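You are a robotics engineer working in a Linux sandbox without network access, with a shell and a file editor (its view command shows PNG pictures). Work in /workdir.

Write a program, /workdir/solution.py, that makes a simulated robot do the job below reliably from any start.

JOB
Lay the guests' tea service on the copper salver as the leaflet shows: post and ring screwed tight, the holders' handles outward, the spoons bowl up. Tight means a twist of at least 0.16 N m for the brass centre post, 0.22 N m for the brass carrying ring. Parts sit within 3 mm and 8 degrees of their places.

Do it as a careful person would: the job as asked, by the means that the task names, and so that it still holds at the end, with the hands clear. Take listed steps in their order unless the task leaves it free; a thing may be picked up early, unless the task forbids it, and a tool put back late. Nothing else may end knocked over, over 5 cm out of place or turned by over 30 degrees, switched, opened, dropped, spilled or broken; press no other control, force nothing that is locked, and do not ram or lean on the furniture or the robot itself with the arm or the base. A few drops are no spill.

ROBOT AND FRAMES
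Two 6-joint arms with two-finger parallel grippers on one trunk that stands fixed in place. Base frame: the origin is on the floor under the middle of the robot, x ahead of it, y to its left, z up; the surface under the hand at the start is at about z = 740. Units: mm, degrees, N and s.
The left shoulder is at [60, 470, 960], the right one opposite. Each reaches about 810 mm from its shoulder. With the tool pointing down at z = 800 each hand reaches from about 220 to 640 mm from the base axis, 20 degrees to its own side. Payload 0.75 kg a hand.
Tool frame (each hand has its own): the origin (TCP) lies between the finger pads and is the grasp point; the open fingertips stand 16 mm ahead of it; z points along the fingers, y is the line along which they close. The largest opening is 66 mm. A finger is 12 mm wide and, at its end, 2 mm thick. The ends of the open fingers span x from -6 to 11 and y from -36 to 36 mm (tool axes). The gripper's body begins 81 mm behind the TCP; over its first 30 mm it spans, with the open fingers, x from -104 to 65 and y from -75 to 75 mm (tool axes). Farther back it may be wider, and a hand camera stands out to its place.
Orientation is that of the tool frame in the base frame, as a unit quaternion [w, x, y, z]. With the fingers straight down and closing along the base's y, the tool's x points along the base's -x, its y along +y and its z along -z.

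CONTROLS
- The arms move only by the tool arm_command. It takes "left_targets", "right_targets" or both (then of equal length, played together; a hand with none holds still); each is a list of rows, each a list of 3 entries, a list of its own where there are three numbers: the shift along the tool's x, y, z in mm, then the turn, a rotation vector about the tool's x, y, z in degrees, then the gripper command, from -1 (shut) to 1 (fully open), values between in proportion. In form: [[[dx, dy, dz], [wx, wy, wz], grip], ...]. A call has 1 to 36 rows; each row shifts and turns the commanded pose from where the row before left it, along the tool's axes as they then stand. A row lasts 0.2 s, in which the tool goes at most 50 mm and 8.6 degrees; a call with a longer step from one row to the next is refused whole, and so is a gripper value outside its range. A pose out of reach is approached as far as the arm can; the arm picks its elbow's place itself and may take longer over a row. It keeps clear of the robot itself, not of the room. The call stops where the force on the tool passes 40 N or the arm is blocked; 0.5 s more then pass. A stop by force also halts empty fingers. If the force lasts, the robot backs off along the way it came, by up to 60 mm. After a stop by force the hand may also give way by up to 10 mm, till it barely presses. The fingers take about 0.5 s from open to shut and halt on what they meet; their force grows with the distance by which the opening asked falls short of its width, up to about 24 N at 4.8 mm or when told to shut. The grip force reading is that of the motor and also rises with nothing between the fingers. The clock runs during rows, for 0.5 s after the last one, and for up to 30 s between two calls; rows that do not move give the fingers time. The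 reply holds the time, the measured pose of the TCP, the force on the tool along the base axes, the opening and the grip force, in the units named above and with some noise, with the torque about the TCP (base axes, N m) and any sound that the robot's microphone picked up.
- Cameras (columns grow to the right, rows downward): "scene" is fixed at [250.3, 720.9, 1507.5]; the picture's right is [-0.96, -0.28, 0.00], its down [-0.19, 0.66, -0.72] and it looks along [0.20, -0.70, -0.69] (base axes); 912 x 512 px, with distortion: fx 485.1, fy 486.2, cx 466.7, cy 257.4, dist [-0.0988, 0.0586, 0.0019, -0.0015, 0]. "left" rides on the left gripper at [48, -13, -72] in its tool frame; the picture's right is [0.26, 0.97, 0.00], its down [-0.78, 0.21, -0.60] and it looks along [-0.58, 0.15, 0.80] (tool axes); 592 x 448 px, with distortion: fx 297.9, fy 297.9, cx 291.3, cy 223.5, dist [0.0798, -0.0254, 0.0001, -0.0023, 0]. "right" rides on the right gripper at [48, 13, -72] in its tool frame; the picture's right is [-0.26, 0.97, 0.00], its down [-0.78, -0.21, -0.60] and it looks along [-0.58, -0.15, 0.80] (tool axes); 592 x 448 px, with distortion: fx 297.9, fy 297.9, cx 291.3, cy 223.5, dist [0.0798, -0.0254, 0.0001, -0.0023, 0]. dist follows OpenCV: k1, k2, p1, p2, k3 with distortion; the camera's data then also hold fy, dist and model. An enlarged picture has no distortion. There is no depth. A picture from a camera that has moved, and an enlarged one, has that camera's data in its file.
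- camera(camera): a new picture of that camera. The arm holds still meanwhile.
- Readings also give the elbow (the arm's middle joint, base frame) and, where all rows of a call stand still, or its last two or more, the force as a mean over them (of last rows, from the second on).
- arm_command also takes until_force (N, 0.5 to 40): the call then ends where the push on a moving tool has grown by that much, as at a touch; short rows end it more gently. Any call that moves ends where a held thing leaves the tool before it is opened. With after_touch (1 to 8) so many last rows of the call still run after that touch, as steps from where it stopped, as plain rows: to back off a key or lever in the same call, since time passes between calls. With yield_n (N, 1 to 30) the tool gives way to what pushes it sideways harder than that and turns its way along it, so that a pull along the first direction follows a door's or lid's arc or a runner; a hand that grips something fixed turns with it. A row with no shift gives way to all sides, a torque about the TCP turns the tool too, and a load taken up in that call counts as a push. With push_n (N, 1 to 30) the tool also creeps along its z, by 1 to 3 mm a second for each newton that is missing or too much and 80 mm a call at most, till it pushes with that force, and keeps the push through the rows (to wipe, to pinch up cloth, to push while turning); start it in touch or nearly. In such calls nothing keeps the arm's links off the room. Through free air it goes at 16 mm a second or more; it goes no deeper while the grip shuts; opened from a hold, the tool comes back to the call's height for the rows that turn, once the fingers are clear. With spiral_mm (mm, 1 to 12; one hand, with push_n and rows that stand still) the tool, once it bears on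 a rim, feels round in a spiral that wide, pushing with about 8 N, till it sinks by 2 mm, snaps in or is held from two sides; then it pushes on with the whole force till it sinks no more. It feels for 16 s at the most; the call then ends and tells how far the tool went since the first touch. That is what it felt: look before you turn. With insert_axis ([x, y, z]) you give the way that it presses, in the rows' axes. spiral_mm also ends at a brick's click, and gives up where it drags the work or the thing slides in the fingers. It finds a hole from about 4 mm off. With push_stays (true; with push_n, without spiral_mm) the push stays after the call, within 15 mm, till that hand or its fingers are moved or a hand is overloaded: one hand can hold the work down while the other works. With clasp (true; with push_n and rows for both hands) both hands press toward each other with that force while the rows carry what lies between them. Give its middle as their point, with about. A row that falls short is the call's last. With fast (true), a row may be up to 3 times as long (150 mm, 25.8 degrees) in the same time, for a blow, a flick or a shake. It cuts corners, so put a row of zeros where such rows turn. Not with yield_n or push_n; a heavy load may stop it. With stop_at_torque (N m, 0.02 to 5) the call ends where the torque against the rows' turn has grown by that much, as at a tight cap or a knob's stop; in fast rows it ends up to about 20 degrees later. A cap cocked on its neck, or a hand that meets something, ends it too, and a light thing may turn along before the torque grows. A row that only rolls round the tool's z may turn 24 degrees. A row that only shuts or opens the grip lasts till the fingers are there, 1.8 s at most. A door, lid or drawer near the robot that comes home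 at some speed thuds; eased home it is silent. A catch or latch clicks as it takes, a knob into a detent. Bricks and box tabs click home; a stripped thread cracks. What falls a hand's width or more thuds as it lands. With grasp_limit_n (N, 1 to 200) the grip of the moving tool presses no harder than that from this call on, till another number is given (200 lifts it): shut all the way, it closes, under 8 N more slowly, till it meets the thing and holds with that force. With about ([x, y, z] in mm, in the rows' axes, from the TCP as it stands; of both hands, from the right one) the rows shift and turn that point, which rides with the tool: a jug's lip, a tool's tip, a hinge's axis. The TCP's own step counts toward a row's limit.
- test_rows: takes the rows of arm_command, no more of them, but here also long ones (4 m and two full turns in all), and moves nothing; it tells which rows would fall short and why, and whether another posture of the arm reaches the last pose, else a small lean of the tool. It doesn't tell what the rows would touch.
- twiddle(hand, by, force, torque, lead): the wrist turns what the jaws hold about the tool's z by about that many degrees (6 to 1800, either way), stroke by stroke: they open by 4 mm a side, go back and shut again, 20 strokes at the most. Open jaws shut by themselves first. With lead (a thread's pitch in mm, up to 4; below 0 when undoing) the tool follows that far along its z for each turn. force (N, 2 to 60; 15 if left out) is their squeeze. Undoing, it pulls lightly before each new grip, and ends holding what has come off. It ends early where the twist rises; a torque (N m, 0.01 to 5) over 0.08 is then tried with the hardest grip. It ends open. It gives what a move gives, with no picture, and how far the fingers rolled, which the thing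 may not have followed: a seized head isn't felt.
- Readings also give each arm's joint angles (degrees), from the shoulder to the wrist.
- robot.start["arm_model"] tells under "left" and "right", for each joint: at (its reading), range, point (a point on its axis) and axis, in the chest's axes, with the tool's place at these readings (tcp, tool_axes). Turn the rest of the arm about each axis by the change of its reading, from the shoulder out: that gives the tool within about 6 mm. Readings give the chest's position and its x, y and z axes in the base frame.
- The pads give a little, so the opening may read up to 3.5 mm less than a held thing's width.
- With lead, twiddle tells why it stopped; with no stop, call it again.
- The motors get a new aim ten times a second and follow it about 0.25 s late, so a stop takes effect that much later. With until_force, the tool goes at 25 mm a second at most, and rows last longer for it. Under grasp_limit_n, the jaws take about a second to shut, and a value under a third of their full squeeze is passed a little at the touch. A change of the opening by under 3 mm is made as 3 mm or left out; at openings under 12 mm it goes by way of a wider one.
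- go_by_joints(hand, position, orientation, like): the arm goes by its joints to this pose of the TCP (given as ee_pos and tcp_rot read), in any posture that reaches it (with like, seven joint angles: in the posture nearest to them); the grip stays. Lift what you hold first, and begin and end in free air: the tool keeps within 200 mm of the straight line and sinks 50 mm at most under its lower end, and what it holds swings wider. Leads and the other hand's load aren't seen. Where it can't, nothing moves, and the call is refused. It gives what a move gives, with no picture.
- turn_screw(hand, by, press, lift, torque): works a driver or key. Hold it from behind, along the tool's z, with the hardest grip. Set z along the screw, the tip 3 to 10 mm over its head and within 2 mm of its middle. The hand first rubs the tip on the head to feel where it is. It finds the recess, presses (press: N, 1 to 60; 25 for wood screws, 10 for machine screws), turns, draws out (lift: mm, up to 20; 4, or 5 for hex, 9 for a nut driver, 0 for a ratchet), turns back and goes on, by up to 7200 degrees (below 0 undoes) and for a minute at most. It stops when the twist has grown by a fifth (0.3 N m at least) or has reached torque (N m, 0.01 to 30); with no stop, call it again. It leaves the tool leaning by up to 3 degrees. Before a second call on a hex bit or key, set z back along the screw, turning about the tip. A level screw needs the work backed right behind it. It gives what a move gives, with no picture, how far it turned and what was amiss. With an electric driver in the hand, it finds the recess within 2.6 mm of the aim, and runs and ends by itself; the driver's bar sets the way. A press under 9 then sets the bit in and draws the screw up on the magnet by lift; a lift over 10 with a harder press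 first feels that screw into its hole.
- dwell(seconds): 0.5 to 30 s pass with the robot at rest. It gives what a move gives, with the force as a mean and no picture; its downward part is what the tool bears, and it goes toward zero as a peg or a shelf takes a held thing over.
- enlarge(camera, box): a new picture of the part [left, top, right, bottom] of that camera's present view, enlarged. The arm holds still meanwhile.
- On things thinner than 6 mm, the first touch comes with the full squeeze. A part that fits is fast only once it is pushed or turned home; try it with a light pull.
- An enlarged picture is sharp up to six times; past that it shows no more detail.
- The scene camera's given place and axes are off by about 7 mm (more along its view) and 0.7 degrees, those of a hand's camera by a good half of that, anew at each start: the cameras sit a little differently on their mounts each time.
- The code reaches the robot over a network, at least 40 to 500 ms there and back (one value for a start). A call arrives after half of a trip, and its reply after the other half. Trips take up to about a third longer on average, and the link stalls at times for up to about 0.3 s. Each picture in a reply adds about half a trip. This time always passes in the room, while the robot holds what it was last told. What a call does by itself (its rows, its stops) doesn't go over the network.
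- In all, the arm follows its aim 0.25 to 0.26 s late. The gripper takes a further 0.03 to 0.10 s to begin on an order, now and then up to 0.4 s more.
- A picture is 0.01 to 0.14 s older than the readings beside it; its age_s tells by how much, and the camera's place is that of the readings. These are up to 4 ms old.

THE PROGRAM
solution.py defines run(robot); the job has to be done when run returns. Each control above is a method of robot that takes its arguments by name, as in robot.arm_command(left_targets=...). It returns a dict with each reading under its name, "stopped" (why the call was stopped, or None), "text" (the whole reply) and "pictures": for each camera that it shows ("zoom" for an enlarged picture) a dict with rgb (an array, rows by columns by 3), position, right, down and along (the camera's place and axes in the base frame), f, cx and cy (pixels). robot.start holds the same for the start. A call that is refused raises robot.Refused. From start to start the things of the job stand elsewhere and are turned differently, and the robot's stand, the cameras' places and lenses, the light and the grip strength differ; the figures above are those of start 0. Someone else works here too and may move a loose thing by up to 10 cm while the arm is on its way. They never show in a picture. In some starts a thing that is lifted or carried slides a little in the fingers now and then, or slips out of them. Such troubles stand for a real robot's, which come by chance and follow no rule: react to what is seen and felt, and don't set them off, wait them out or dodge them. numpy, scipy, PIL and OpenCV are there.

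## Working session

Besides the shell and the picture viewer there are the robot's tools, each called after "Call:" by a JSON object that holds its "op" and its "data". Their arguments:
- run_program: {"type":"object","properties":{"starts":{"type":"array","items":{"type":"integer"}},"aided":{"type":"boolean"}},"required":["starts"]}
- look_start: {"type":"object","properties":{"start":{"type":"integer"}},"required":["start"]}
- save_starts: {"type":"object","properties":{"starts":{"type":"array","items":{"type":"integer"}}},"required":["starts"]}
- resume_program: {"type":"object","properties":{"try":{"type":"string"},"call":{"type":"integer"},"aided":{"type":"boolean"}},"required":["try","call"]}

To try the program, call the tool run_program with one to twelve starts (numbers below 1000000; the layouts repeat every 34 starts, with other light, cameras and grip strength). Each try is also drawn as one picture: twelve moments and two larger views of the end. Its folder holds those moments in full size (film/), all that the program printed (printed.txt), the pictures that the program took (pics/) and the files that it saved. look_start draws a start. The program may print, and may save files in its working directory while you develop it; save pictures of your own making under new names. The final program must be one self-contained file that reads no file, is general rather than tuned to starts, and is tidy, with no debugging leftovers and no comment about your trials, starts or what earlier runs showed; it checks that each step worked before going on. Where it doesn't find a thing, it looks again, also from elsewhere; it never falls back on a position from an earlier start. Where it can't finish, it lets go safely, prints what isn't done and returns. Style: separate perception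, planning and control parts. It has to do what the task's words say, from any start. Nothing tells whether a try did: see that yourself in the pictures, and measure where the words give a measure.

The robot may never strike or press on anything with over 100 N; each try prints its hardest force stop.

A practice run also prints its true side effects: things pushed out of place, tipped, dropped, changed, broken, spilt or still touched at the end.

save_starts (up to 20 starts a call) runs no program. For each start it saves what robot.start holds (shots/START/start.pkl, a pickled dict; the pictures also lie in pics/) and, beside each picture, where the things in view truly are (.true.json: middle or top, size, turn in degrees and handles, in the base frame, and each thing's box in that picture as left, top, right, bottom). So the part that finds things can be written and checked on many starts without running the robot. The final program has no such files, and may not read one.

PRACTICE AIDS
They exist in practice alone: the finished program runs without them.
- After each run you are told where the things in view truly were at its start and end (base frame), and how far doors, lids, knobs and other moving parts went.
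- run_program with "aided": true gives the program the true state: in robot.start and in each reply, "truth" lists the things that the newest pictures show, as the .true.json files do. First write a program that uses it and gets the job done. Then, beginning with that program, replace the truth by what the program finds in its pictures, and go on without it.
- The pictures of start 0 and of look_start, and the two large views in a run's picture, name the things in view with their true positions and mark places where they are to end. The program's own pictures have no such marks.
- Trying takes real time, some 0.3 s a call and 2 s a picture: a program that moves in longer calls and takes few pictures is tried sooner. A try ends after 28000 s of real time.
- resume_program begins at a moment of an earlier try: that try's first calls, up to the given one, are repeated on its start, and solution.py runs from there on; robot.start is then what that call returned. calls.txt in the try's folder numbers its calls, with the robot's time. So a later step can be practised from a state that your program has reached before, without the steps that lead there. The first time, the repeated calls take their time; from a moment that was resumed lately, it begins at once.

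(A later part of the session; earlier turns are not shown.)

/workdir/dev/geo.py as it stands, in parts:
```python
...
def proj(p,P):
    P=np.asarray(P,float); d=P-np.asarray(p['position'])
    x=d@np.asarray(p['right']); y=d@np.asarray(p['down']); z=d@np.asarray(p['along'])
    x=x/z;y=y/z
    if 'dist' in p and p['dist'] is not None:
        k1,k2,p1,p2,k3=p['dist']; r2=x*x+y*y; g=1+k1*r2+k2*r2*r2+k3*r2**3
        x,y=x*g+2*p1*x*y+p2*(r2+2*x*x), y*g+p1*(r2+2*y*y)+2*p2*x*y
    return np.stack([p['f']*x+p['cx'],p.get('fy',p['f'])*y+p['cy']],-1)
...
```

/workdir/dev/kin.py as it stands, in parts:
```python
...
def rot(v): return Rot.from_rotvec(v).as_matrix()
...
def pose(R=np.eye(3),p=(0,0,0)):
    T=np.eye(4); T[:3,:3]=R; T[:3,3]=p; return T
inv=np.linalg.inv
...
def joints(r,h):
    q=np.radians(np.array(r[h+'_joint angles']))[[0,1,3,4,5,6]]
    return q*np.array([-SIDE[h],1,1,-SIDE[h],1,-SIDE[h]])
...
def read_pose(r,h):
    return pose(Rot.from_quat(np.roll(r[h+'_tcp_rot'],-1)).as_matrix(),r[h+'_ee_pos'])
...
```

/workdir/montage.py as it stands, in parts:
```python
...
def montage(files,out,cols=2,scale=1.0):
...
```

View /workdir/v/m.png

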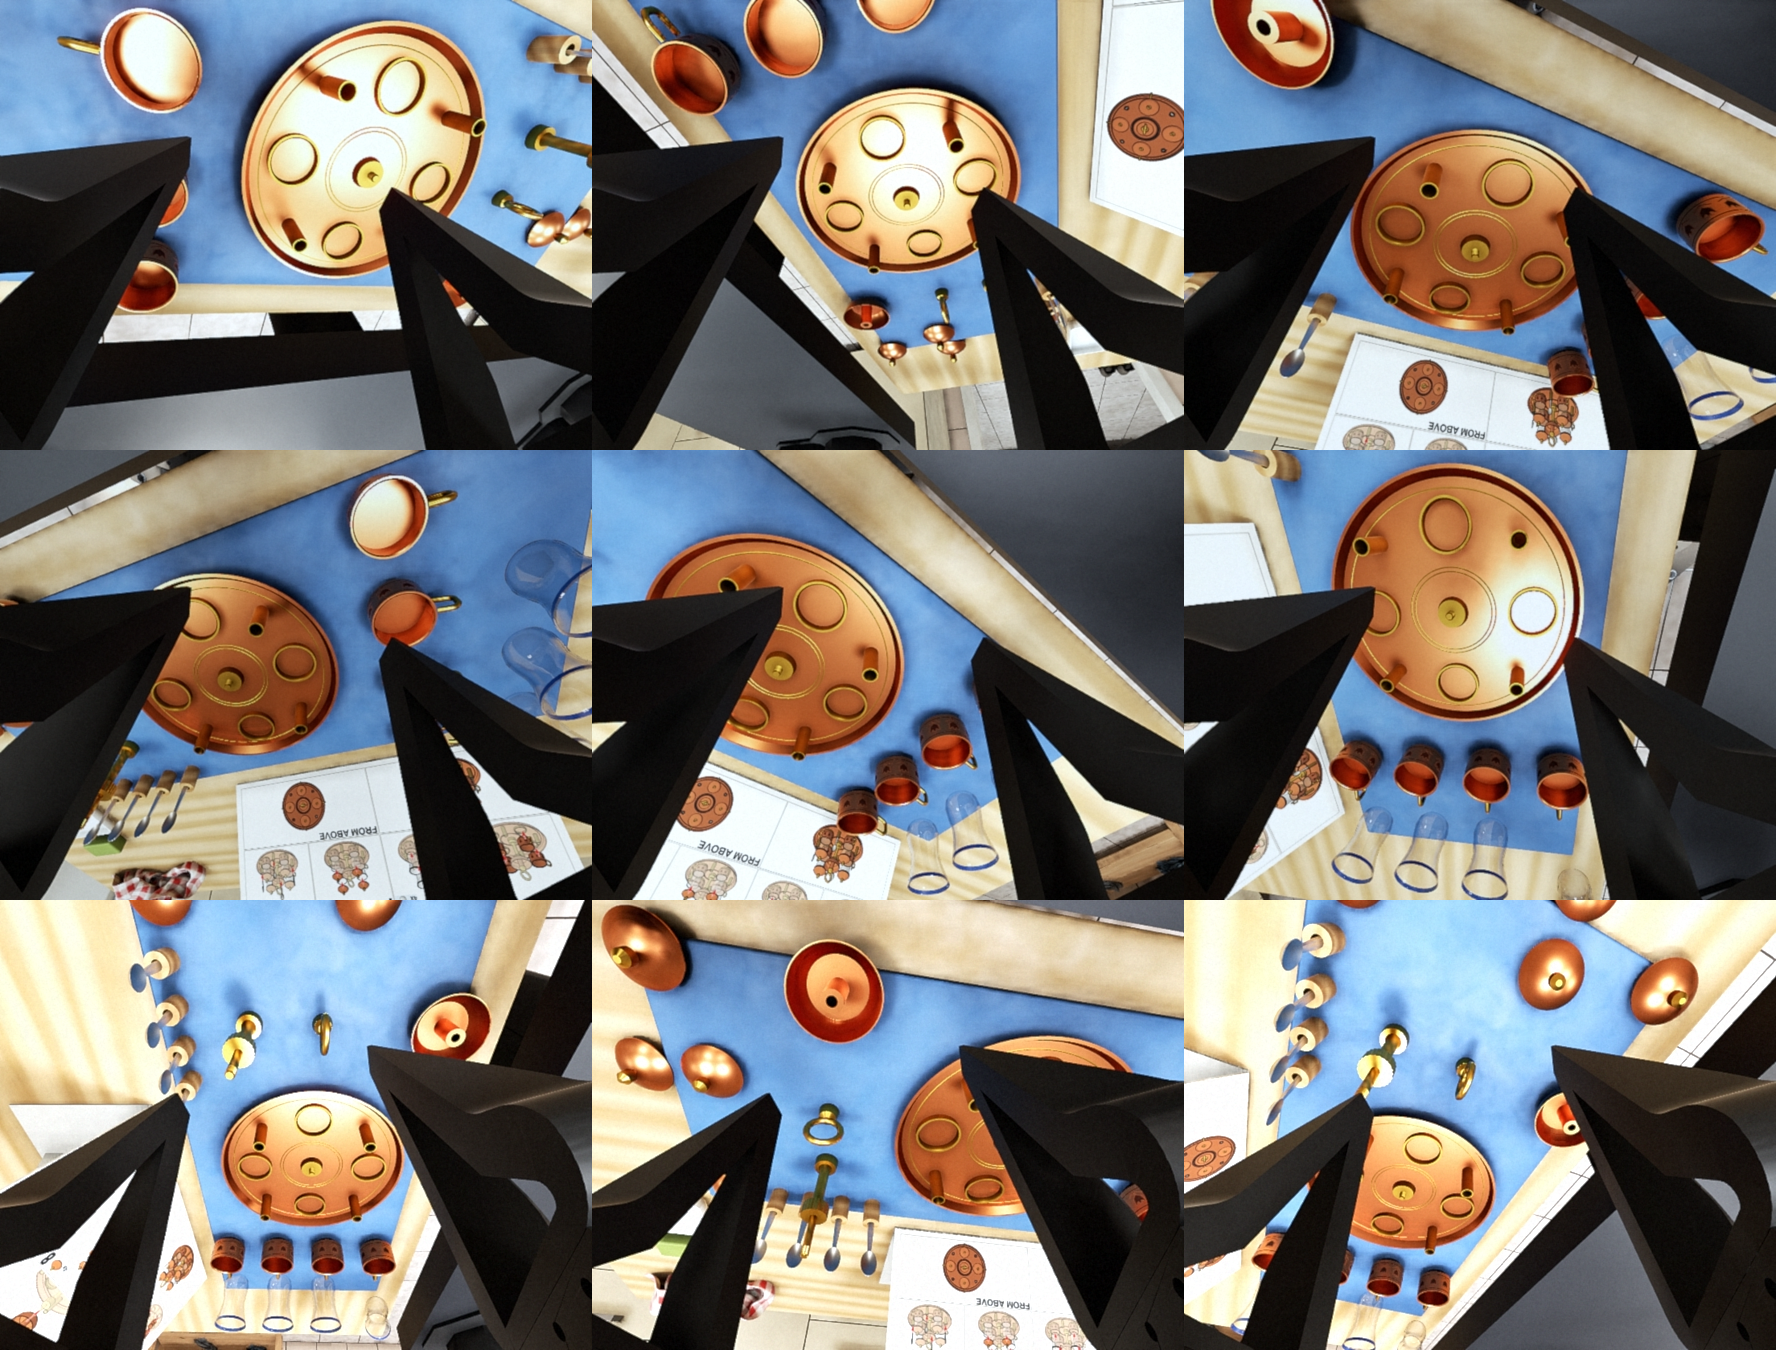

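```bash
cd /workdir; cat > dev/edges.py <<'E'
import numpy as np, cv2
from kin import *
class View:
    def __init__(s,pic):
        s.rgb=pic['rgb']; s.f=pic['f']; s.c=np.array([pic['cx'],pic['cy']])
        R=np.c_[pic['right'],pic['down'],pic['along']]; u,_,vt=np.linalg.svd(R)
        s.T=pose(u@vt,pic['position']); s.T0=s.T.copy()
        im=cv2.GaussianBlur(s.rgb.astype(np.float32),(0,0),0.6); t=im.sum(2)+40
        s.feat=np.dstack([np.sqrt(im.mean(2)+8)/16*1.5,(im[...,2]-im[...,0])/t*1.5,(im[...,1]-im[...,0])/t*2.5]).astype(np.float32)
        s.hidden=cv2.dilate((im.max(2)<28).astype(np.uint8),np.ones((7,7)))
    def project(s,X):
        Y=(X-s.T[:3,3])@s.T[:3,:3]; return s.f*Y[...,:2]/Y[...,2:]+s.c,Y
def apply(T,X): return X@T[:3,:3].T+T[:3,3]
class Lathe:
    def __init__(s,prof,T=np.eye(4),crease=25):
        s.p=np.array(prof,float); s.T=T; d=np.diff(s.p,axis=0); s.len=np.linalg.norm(d,axis=1); s.n=np.c_[d[:,1],-d[:,0]]/s.len[:,None]
        s.sharp=(s.n[1:]*s.n[:-1]).sum(1)<np.cos(np.radians(crease))
    def keys(s,eye,step):
        e=apply(inv(s.T),eye); K=[]
        for i in range(1,len(s.p)-1):
            r,z=s.p[i]
            if r<0.3: continue
            th=np.linspace(0,2*np.pi,int(np.clip(2*np.pi*r/step,12,160)),endpoint=False)
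            a=e[0]*np.cos(th)+e[1]*np.sin(th)-r; f1=s.n[i-1,0]*a+s.n[i-1,1]*(e[2]-z)>0; f2=s.n[i,0]*a+s.n[i,1]*(e[2]-z)>0
            m=(f1!=f2)|(s.sharp[i-1]&f1)
            K.append(np.c_[np.full(m.sum(),i),np.zeros(m.sum()),th[m],np.zeros(m.sum())])
        for i,(nr,nz) in enumerate(s.n):
            if abs(nr)<1e-3: continue
            c=(s.p[i,0]-nz/nr*(e[2]-s.p[i,1]))/max(np.hypot(e[0],e[1]),1e-6)
            if abs(c)>=1: continue
            n=int(round(s.len[i]/step))
            for sg in(-1,1):
                t=(np.arange(n)+.5)/max(n,1); K.append(np.c_[np.full(n,i),t,np.full(n,np.arctan2(e[1],e[0])+sg*np.arccos(c)),np.ones(n)])
        return np.vstack(K) if K else np.zeros((0,4))
    def at(s,K):
        i=K[:,0].astype(int); d=s.p[i+1]-s.p[i]; rz_=s.p[i]+d*K[:,1:2]; c,sn=np.cos(K[:,2]),np.sin(K[:,2])
        X=np.c_[rz_[:,0]*c,rz_[:,0]*sn,rz_[:,1]]; D=np.where(K[:,3:]>0,np.c_[d[:,0]*c,d[:,0]*sn,d[:,1]],np.c_[-sn,c,0*c])
        return apply(s.T,X),D@s.T[:3,:3].T
    def hides(s,X,eye,margin=.8):
        W=inv(s.T); L=np.linalg.norm(X-eye,axis=1)[:,None]; X=apply(W,X); e=apply(W,eye); D=X-e
        r0,z0=s.p[:-1].T; dr,dz=np.diff(s.p,axis=0).T; dz=np.where(np.abs(dz)<1e-3,1e-3,dz); k=dr/dz
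        a0=r0+k*(e[2]-z0); a1=k*D[:,2:]
        A=(D[:,:2]**2).sum(1)[:,None]-a1**2; B=(D[:,:2]@e[:2])[:,None]-a0*a1; C=e[:2]@e[:2]-a0**2
        disc=B*B-A*C; sq=np.sqrt(np.maximum(disc,0)); hit=np.zeros(len(X),bool)
        for sg in(-1,1):
            t=(-B+sg*sq)/A; u=(e[2]+t*D[:,2:]-z0)/dz
            hit|=((disc>0)&(u>=0)&(u<=1)&(t>0)&(t<1-margin/L)).any(1)
        return hit
class Wire:
    def __init__(s,pts): s.p=np.array(pts,float)
    def keys(s,eye,step):
        K=[]
        for i in range(len(s.p)-1):
            n=int(np.clip(np.linalg.norm(s.p[i+1]-s.p[i])/step,1,120)); K.append(np.c_[np.full(n,i),(np.arange(n)+.5)/n])
        return np.vstack(K)
    def at(s,K):
        i=K[:,0].astype(int); d=s.p[i+1]-s.p[i]; return s.p[i]+d*K[:,1:2],d
    def hides(s,X,eye): return np.zeros(len(X),bool)
def sample(v,parts,step_px=7):
    eye=v.T[:3,3]; Ks=[]
    for p in parts:
        c=p.T[:3,3] if isinstance(p,Lathe) else p.p.mean(0)
        Ks.append(p.keys(eye,step_px*np.linalg.norm(c-eye)/v.f))
    XD=[p.at(K) for p,K in zip(parts,Ks)]; X=np.vstack([a for a,b in XD])
    u,Y=v.project(X); h,w=v.rgb.shape[:2]
    ok=(Y[:,2]>20)&(u[:,0]>6)&(u[:,0]<w-7)&(u[:,1]>6)&(u[:,1]<h-7)
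    ok[ok]=v.hidden[u[ok,1].astype(int),u[ok,0].astype(int)]==0
    for p in parts:
        if ok.any(): ok[ok]=~p.hides(X[ok],eye)
    o=np.cumsum([0]+[len(K) for K in Ks])
    return [K[ok[a:b]] for K,a,b in zip(Ks,o,o[1:])]
def points(parts,Ks):
    XD=[p.at(K) for p,K in zip(parts,Ks)]; return np.vstack([a for a,b in XD]),np.vstack([b for a,b in XD])
def normals(v,X,D):
    u,_=v.project(X); t=v.project(X+.01*D/np.linalg.norm(D,axis=1)[:,None])[0]-u; t/=np.linalg.norm(t,axis=1)[:,None]+1e-12
    return u,np.c_[t[:,1],-t[:,0]],t
def search(v,u,n,t,sig,w=(1,1,1)):
    L=int(np.ceil(2.5*sig))+2; s=np.arange(-L,L+.1,.5)
    P=u[:,None,None]+s[None,:,None,None]*n[:,None,None]+np.array([-1.5,0,1.5])[None,None,:,None]*t[:,None,None]
    P=P.reshape(len(u),-1,2).astype(np.float32)
    F=cv2.remap(v.feat,P[...,0],P[...,1],cv2.INTER_LINEAR,borderMode=cv2.BORDER_REPLICATE).reshape(len(u),len(s),3,3).mean(2)*w
    G=np.linalg.norm(F[:,2:]-F[:,:-2],axis=2); s=s[1:-1]
    pk=(G[:,1:-1]>=G[:,2:])&(G[:,1:-1]>G[:,:-2]); sc=pk*(G[:,1:-1]/(G[:,1:-1]+.06))*np.exp(-.5*(s[1:-1]/sig)**2)
    i=sc.argmax(1)+1; r=np.arange(len(u)); a,b,c=G[r,i-1],G[r,i],G[r,i+1]
    d=s[i]+.25*(a-c)/np.minimum(a-2*b+c,-1e-9)
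    return np.where(sc.max(1)>0,d,0),np.where(sc.max(1)>0,b**2/(b**2+.04**2),0)
def draw(v,parts,k=2,step=3):
    im=cv2.resize(v.rgb[...,::-1],None,fx=k,fy=k,interpolation=cv2.INTER_CUBIC)
    X,_=points(parts,sample(v,parts,step))
    for p in v.project(X)[0]: cv2.circle(im,tuple((((p+.5)*k-.5)*16).astype(int).tolist()),10,(0,255,0),-1,cv2.LINE_AA,4)
    return im
def twist(x,c): R=rot(x[3:]); return pose(R,c-R@c+x[:3])
def fit(groups,model,P,free,sigs,prior=None,cam_sig=(10,.05),w=(1,1,1)):
    """groups: lists of views sharing a camera pose; model(P,g) -> parts"""
    P=dict(P); P0=dict(P); nf=len(free)
    for sig in sigs:
        H=np.zeros((nf+6*len(groups),)*2); b=np.zeros(len(H)); res=[]
        for gi,g in enumerate(groups):
            parts=model(P,gi); alts=[model({**P,k:P[k]+.01},gi) for k in free]
            idx=np.r_[np.arange(nf),nf+6*gi+np.arange(6)]
            for v in g:
                Ks=sample(v,parts); X,D=points(parts,Ks)
                if len(X)<5: continue
                u,n,t=normals(v,X,D); d,wt=search(v,u,n,t,sig,w); Y=v.project(X)[1]
                A=(np.c_[n,-(n*Y[:,:2]).sum(1)/Y[:,2]]*v.f/Y[:,2:])@v.T[:3,:3].T
                J=np.c_[np.array([((points(a,Ks)[0]-X)*A).sum(1)/.01 for a in alts]).reshape(nf,len(X)).T,-A,-np.cross(X-v.T[:3,3],A)]
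                wt=wt/(1+(d/(.8*sig))**2)**2/max(sig,1)**2
                H[np.ix_(idx,idx)]+=J.T@(J*wt[:,None]); b[idx]+=J.T@(wt*d); res.append(d)
            v=g[0]; e=np.r_[v.T[:3,3]-v.T0[:3,3],Rot.from_matrix(v.T[:3,:3]@v.T0[:3,:3].T).as_rotvec()]; iv=1/np.repeat(cam_sig,3)**2
            H[idx[nf:],idx[nf:]]+=iv; b[idx[nf:]]-=iv*e
        for i,k in enumerate(free): s=(prior or {}).get(k,1.); H[i,i]+=1/s**2; b[i]-=(P[k]-P0[k])/s**2*(k in (prior or {}))
        x=np.linalg.solve(H,b)
        for i,k in enumerate(free): P[k]+=x[i]
        for gi,g in enumerate(groups):
            M=twist(x[nf+6*gi:nf+6*gi+6],g[0].T[:3,3])
            for v in g: v.T=M@v.T
    res=np.concatenate(res) if res else np.zeros(1)
    return P,np.mean(np.abs(res)<.6),len(res)
E
cat > dev/m1.py <<'E'
from edges import *
import pickle,sys
sys.path.insert(0,'..'); from montage import montage
P=dict(R=126,rimw=2,rimz=16,Rf=116,Rb=120,fl=4,sd=78,sr=23.5,sw=2,sh=7,td=98,tr=7.2,ti=6,tz=44,br=16,bt=14,bh=8,st=10.5,
  mx0=-160,mx1=160,my0=-360,my1=350)
def salver(P,c):
    g=type('o',(),P); at=lambda r,a:pose(p=[c[0]+r*np.cos(a),c[1]+r*np.sin(a),752])
    L=[Lathe([(0,0),(g.Rb,0),(g.R,g.rimz),(g.R-g.rimw,g.rimz),(g.Rf,g.fl),(0,g.fl)],at(0,0)),
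       Lathe([(g.br+1,g.fl),(g.br,g.fl),(g.bt,g.fl+g.bh),(4,g.fl+g.bh),(4,g.fl+g.bh+g.st-1),(3,g.fl+g.bh+g.st),(0,g.fl+g.bh+g.st)],at(0,0))]
    for a in np.arange(4)*np.pi/2:
        L.append(Lathe([(g.sr+1,g.fl),(g.sr,g.fl),(g.sr,g.fl+g.sh),(g.sr-g.sw,g.fl+g.sh),(g.sr-g.sw-1,g.fl)],at(g.sd,a)))
        L.append(Lathe([(g.tr+1,g.fl),(g.tr,g.fl),(g.tr,g.tz),(g.ti,g.tz),(g.ti-1,g.tz-20)],at(g.td,a+np.pi/4)))
    return L
def mat(P,c):
    g=type('o',(),P)
    return [Wire(np.array([[g.mx0,g.my0,752],[g.mx1,g.my0,752],[g.mx1,g.my1,752],[g.mx0,g.my1,752],[g.mx0,g.my0,752]])+[c[0],c[1],0])]
C={2:(385,120),5:(385,70),16:(385,170)}
if __name__=='__main__':
    ims=[]
    for s in C:
        L=pickle.load(open(f'../runs/005_start{s}/log.pkl','rb'))
        v=View(L[1]['pic']); ims.append(draw(v,salver(P,C[s]),1))
        v=View(L[11]['pic']); ims.append(draw(v,salver(P,C[s])+mat(P,C[s]),1))
    montage(ims,'../v/m.png',2)
E
cd dev; python3 m1.py
```

```text
(no output)
```

View /workdir/v/m.png

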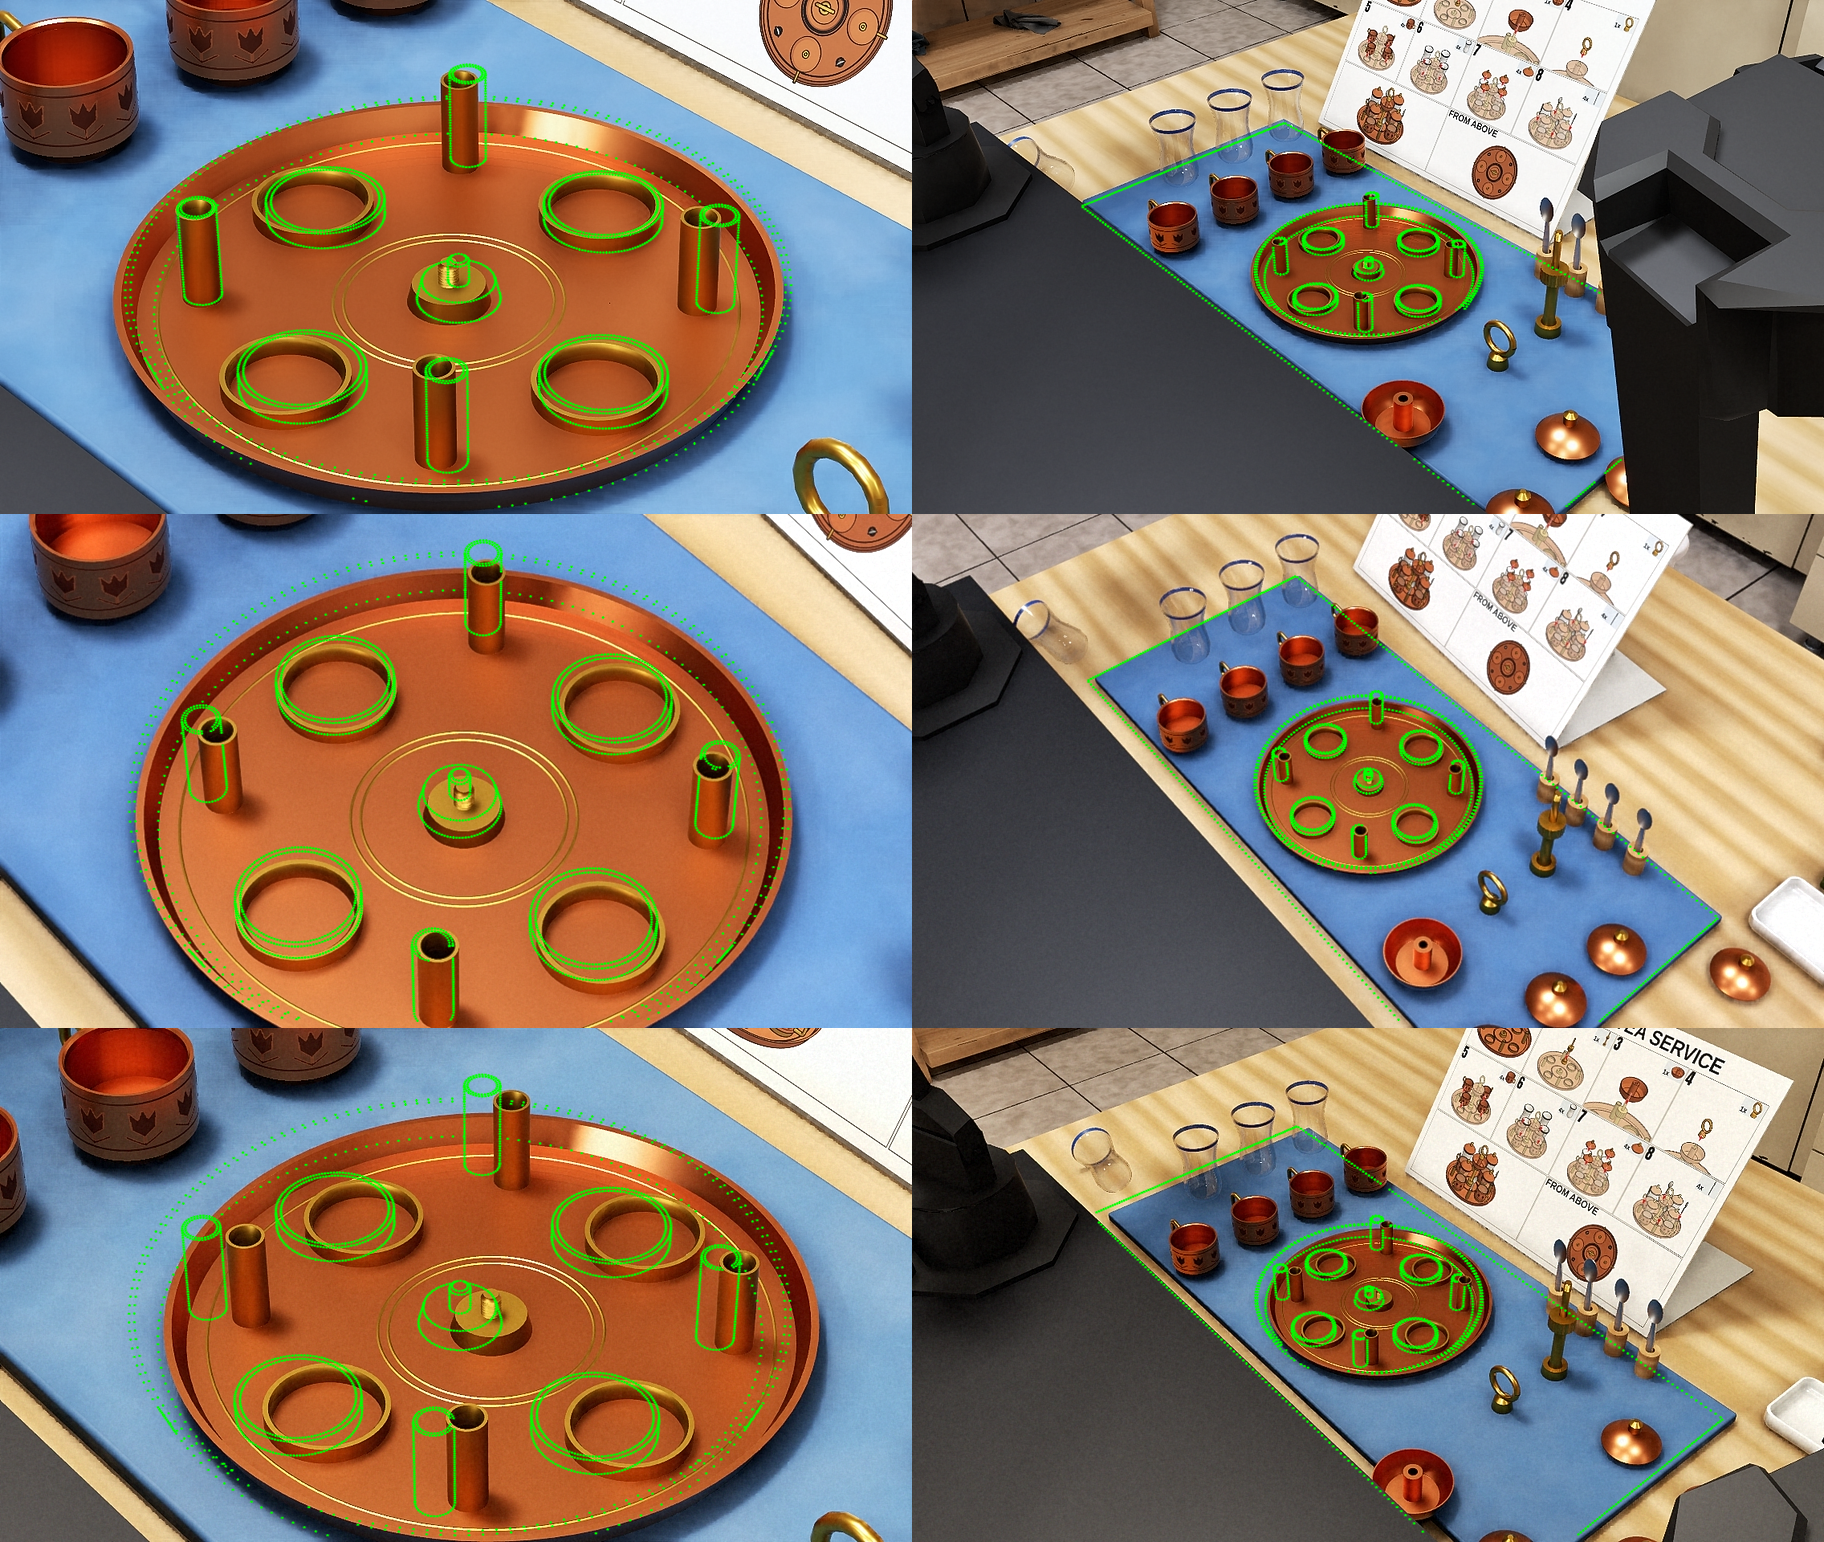

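```bash
cd /workdir/dev; cat >> edges.py <<'E'
def coarse(g,parts,rng=40,rolls=(0,),blur=1.5):
    v=g[0]; X,D=points(parts,sample(v,parts,6)); u,n,t=normals(v,X,D)
    F=cv2.GaussianBlur(v.feat,(0,0),blur); gx=cv2.Sobel(F,cv2.CV_32F,1,0)/8; gy=cv2.Sobel(F,cv2.CV_32F,0,1)/8
    Gs=[]
    for a in np.arange(8)*np.pi/8:
        G=np.linalg.norm(gx*np.cos(a)+gy*np.sin(a),axis=2)-np.linalg.norm(-gx*np.sin(a)+gy*np.cos(a),axis=2)*.7; G=np.maximum(G,0); G=G/(G+.02); G[v.hidden>0]=.1
        Gs.append(np.pad(G,rng+60,constant_values=.1))
    k=np.round(np.arctan2(n[:,1],n[:,0])/np.pi*8).astype(int)%8; best=None; m=u.mean(0); axis=X.mean(0)-v.T[:3,3]; axis/=np.linalg.norm(axis); T=v.T.copy()
    for ro in rolls:
        v.T=twist(np.r_[0,0,0,axis*np.radians(ro)],T[:3,3])@T; ui=np.round(v.project(X)[0]).astype(int)+60; S=np.zeros((2*rng+1,)*2)
        for (x,y),j in zip(ui,k): S+=Gs[j][y:y+2*rng+1,x:x+2*rng+1]
        i=np.unravel_index(S.argmax(),S.shape)
        if best is None or S[i]>best[0]: best=(S[i],np.array(i[::-1])-rng,v.T.copy())
    a=np.r_[m-v.c,v.f]; b=np.r_[m+best[1]-v.c,v.f]; a/=np.linalg.norm(a); b/=np.linalg.norm(b)
    N=best[2].copy(); N[:3,:3]=N[:3,:3]@rot(np.cross(b,a))
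    for w in g: w.T=N.copy()
    return best[0]/len(X)
E
cat > m2.py <<'E'
from m1 import *
P.update(td=94,sd=80,sr=24)
G=[]; S=list(C)
for s in S:
    L=pickle.load(open(f'../runs/005_start{s}/log.pkl','rb'))
    g=[View(L[i]['pic']) for i in (1,2,3,11)]; print(coarse(g,salver(P,C[s]),50,(-1,0,1))); G.append(g)
mod=lambda P,i:salver(P,C[S[i]])+mat(P,C[S[i]])
P,a,n=fit([g[:1] for g in G],mod,P,['sd','td','sr','rimz'],[6,5,4,3,2,2],cam_sig=(10,.02)); print(a,n)
for g in G:
    for v in g: v.T=g[0].T
P,a,n=fit(G,mod,P,[k for k in P if k not in('R','fl')],[5,4,3,3,2,2,1.5,1,1,1],cam_sig=(10,.02)); print(a,n,{k:round(float(x),2) for k,x in P.items()})
for g in G: print(g[0].T[:3,3]-g[0].T0[:3,3])
montage([draw(G[0][0],mod(P,0),1,6),draw(G[0][2],mod(P,0),1,6),draw(G[1][0],mod(P,1),1,6),draw(G[2][1],mod(P,2),1,6)],'../v/m.png',2)
pickle.dump((P,[g[0].T for g in G]),open('m2.pkl','wb'))
E
time python3 m2.py
```

```text
0.669595243744433
0.6785363159393697
0.6541568821216109
0.5856164383561644 4088
0.8392504002260099 10619 {'R': 126.0, 'rimw': 0.0, 'rimz': 13.65, 'Rf': 117.97, 'Rb': 118.67, 'fl': 4.0, 'sd': 79.93, 'sr': 24.02, 'sw': 2.15, 'sh': 6.92, 'td': 93.95, 'tr': 7.42, 'ti': 6.16, 'tz': 43.98, 'br': 15.92, 'bt': 14.01, 'bh': 7.92, 'st': 10.01, 'mx0': -156.3, 'mx1': 167.91, 'my0': -360.85, 'my1': 357.59}
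[14.53833865 -2.11088797 -5.03045809]
[-3.47045162 -1.36699751  2.68531066]
[-9.84300717 -7.92840317 -2.87917587]
real	0m6.263s
user	0m5.754s
sys	0m0.458s
```

View /workdir/v/m.png

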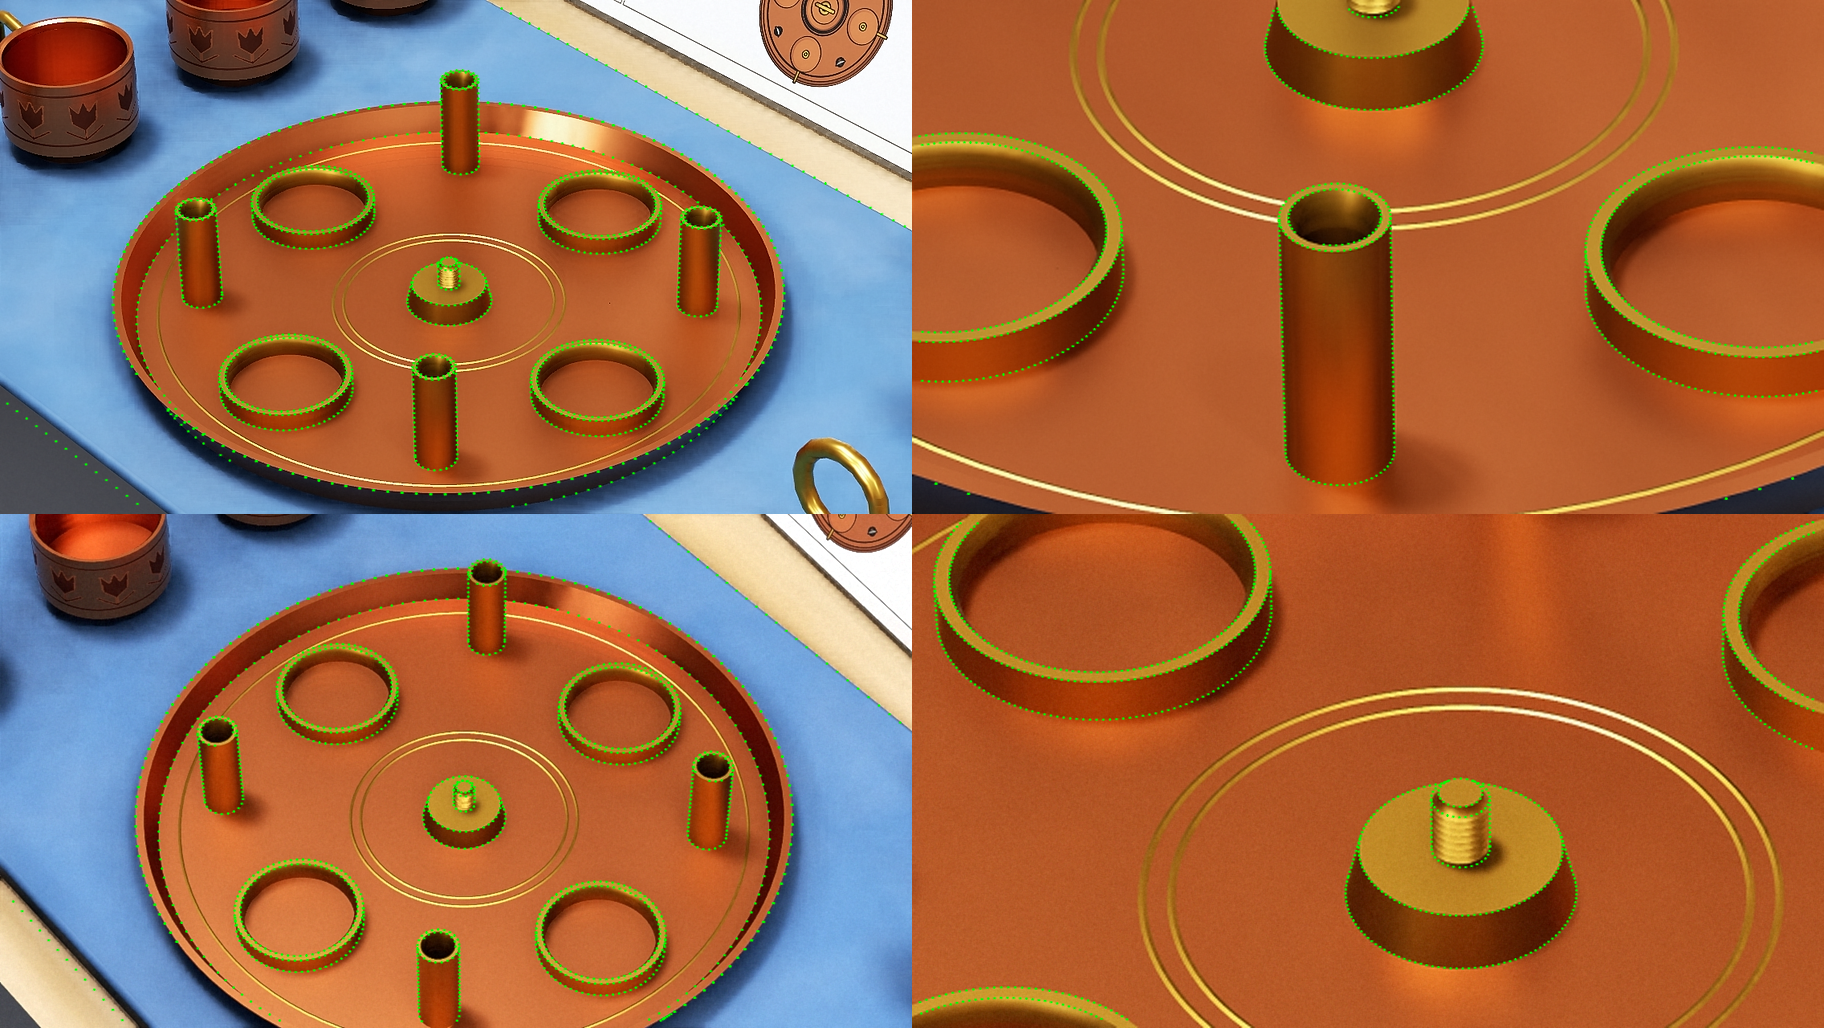

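```bash
cd /workdir/dev; cat >> edges.py <<'E'
class Slab(Wire):
    def __init__(s,x0,x1,y0,y1,z0,z1):
        s.b=(x0,x1,y0,y1); c=[(x0,y0),(x1,y0),(x1,y1),(x0,y1),(x0,y0)]; s.p=np.array([(*a,z) for z in(z1,z0) for a in c],float)
    def keys(s,eye,step):
        K=Wire.keys(s,eye,step); x0,x1,y0,y1=s.b; f=[eye[1]<y0,eye[0]>x1,eye[1]>y1,eye[0]<x0]
        return K[np.isin(K[:,0],[i+5*f[i] for i in range(4)])]
E
cat > m3.py <<'E'
from m1 import *
import m1
P.update(td=94,sd=80,sr=24,rimw=3,rimz=14,Rf=118,Rb=120,tr=7.5,ti=6.2,st=10,mx0=-150,mx1=168,my0=-360,my1=358)
def mat(P,c): return [Slab(P['mx0']+c[0],P['mx1']+c[0],P['my0']+c[1],P['my1']+c[1],740,752)]
if __name__=='__main__':
  out=[]
  for s in C:
    L=pickle.load(open(f'../runs/005_start{s}/log.pkl','rb'))
    for i,e in enumerate(L):
        if e['tag']!='view': continue
        v=View(e['pic']); parts=salver(P,C[s])+mat(P,C[s]); sc=coarse([v],parts,40,(-6,-3,0,3,6))
        _,a,n=fit([[v]],lambda P,i:parts,P,[],[6,5,4,3,3,2,2,1.5,1,1],cam_sig=(15,.1))
        out.append(dict(s=s,i=i,h=e['cam'],T=v.T,T0=v.T0,r=e['r'],cmd=e['cmd'],a=a,n=n))
        if i%4==0 and s==2:
            Tr=read_pose(e['r'],e['cam']); D=inv(Tr)@v.T@inv(v.T0)@Tr
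            print(s,i,e['cam'],round(sc,2),round(a,2),n,D[:3,3].round(1),np.degrees(Rot.from_matrix(D[:3,:3]).as_rotvec()).round(1),np.degrees(joints(e['r'],e['cam'])).round())
  pickle.dump(out,open('m3.pkl','wb')); print(np.percentile([o['a'] for o in out],[0,5,10,25,50,75]))
E
time python3 m3.py
```

```text
2 12 left 0.67 0.44 686 [ 3.8 -0.6 -5.5] [-2.4 -1.7  0.1] [-28.   6. 108.  -6.  51. 155.]
2 16 left 0.64 0.58 624 [ 4.6  2.6 -4.9] [-0.1  2.8  1. ] [-64.   8. 102.  -0.  70. -87.]
2 20 left 0.62 0.59 700 [ 5.5  1.1 -5.3] [1.8 2.1 0.9] [-58.   6. 104.  -0.  68. -51.]
2 24 left 0.67 0.44 645 [ 2.7  1.  -3.5] [-0.4 -4.1  1.7] [-28.  14.  82.  -0.  84. 102.]
2 28 left 0.65 0.59 657 [ 2.   3.3 -5.2] [-0.9  3.   2.1] [ -66.   29.   63.   -0.   88. -101.]
2 32 left 0.65 0.51 774 [-2.7 -1.  -5.2] [-2.   0.8 -0.3] [ -59.    2.  108.   11.   43. -143.]
2 36 left 0.64 0.52 760 [-1.5  0.5 -6.5] [-2.9  2.1  2.5] [ -60.   47.   36.   -0.   97. -138.]
2 40 left 0.58 0.55 683 [ 5.4 -2.3 -6.1] [2.3 1.6 0.9] [-60.   0. 108.  -0.  72. -32.]
2 44 left 0.63 0.56 770 [-1.3 -1.1 -5.1] [-2.8  1.4  0.6] [ -54.   25.   76.    2.   65. -143.]
2 48 right 0.62 0.57 685 [ 3.7  4.4 -5.6] [0.1 0.6 3.4] [ 42.  16.  86.  -0.  78. -63.]
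2 52 right 0.53 0.55 649 [ 4.8  3.  -5.4] [-0.8  0.6  3.5] [ 42.  23.  73.  -1.  84. -91.]
2 56 right 0.58 0.55 719 [ 4.6  9.9 -4.1] [-0.1 -2.1  3.1] [71. 18. 88. -7. 60. 85.]
2 60 right 0.61 0.52 736 [ 2.1  4.2 -4.3] [0.9 0.2 3.2] [ 50.  19.  84.  -1.  76. -37.]
2 64 right 0.59 0.63 623 [ 6.2  8.9 -3.1] [-0.8 -2.2  3.2] [ 72.  27.  70.  -5.  69. 115.]
2 68 right 0.69 0.55 681 [ 7.2  5.2 -3.1] [-0.7 -1.   2.3] [ 67.  14.  95. -12.  28. 160.]
2 72 right 0.62 0.55 732 [ 3.9  3.8 -4.9] [-0.2  0.7  3.5] [ 46.  27.  70.  -0.  83. -72.]
2 76 right 0.6 0.52 599 [ 3.   2.6 -2.1] [-1.5 -0.3  2.7] [  27.    6.  113.   22.   37. -129.]
2 80 right 0.65 0.53 516 [ 3.5  6.5 -4.4] [-1.2 -0.4  2.9] [ 64.  20.  91.  -9.  41. 138.]
[0.43226788 0.48908711 0.51734061 0.55156802 0.61753247 0.69410785]
real	1m11.383s
user	1m4.417s
sys	0m5.445s
```

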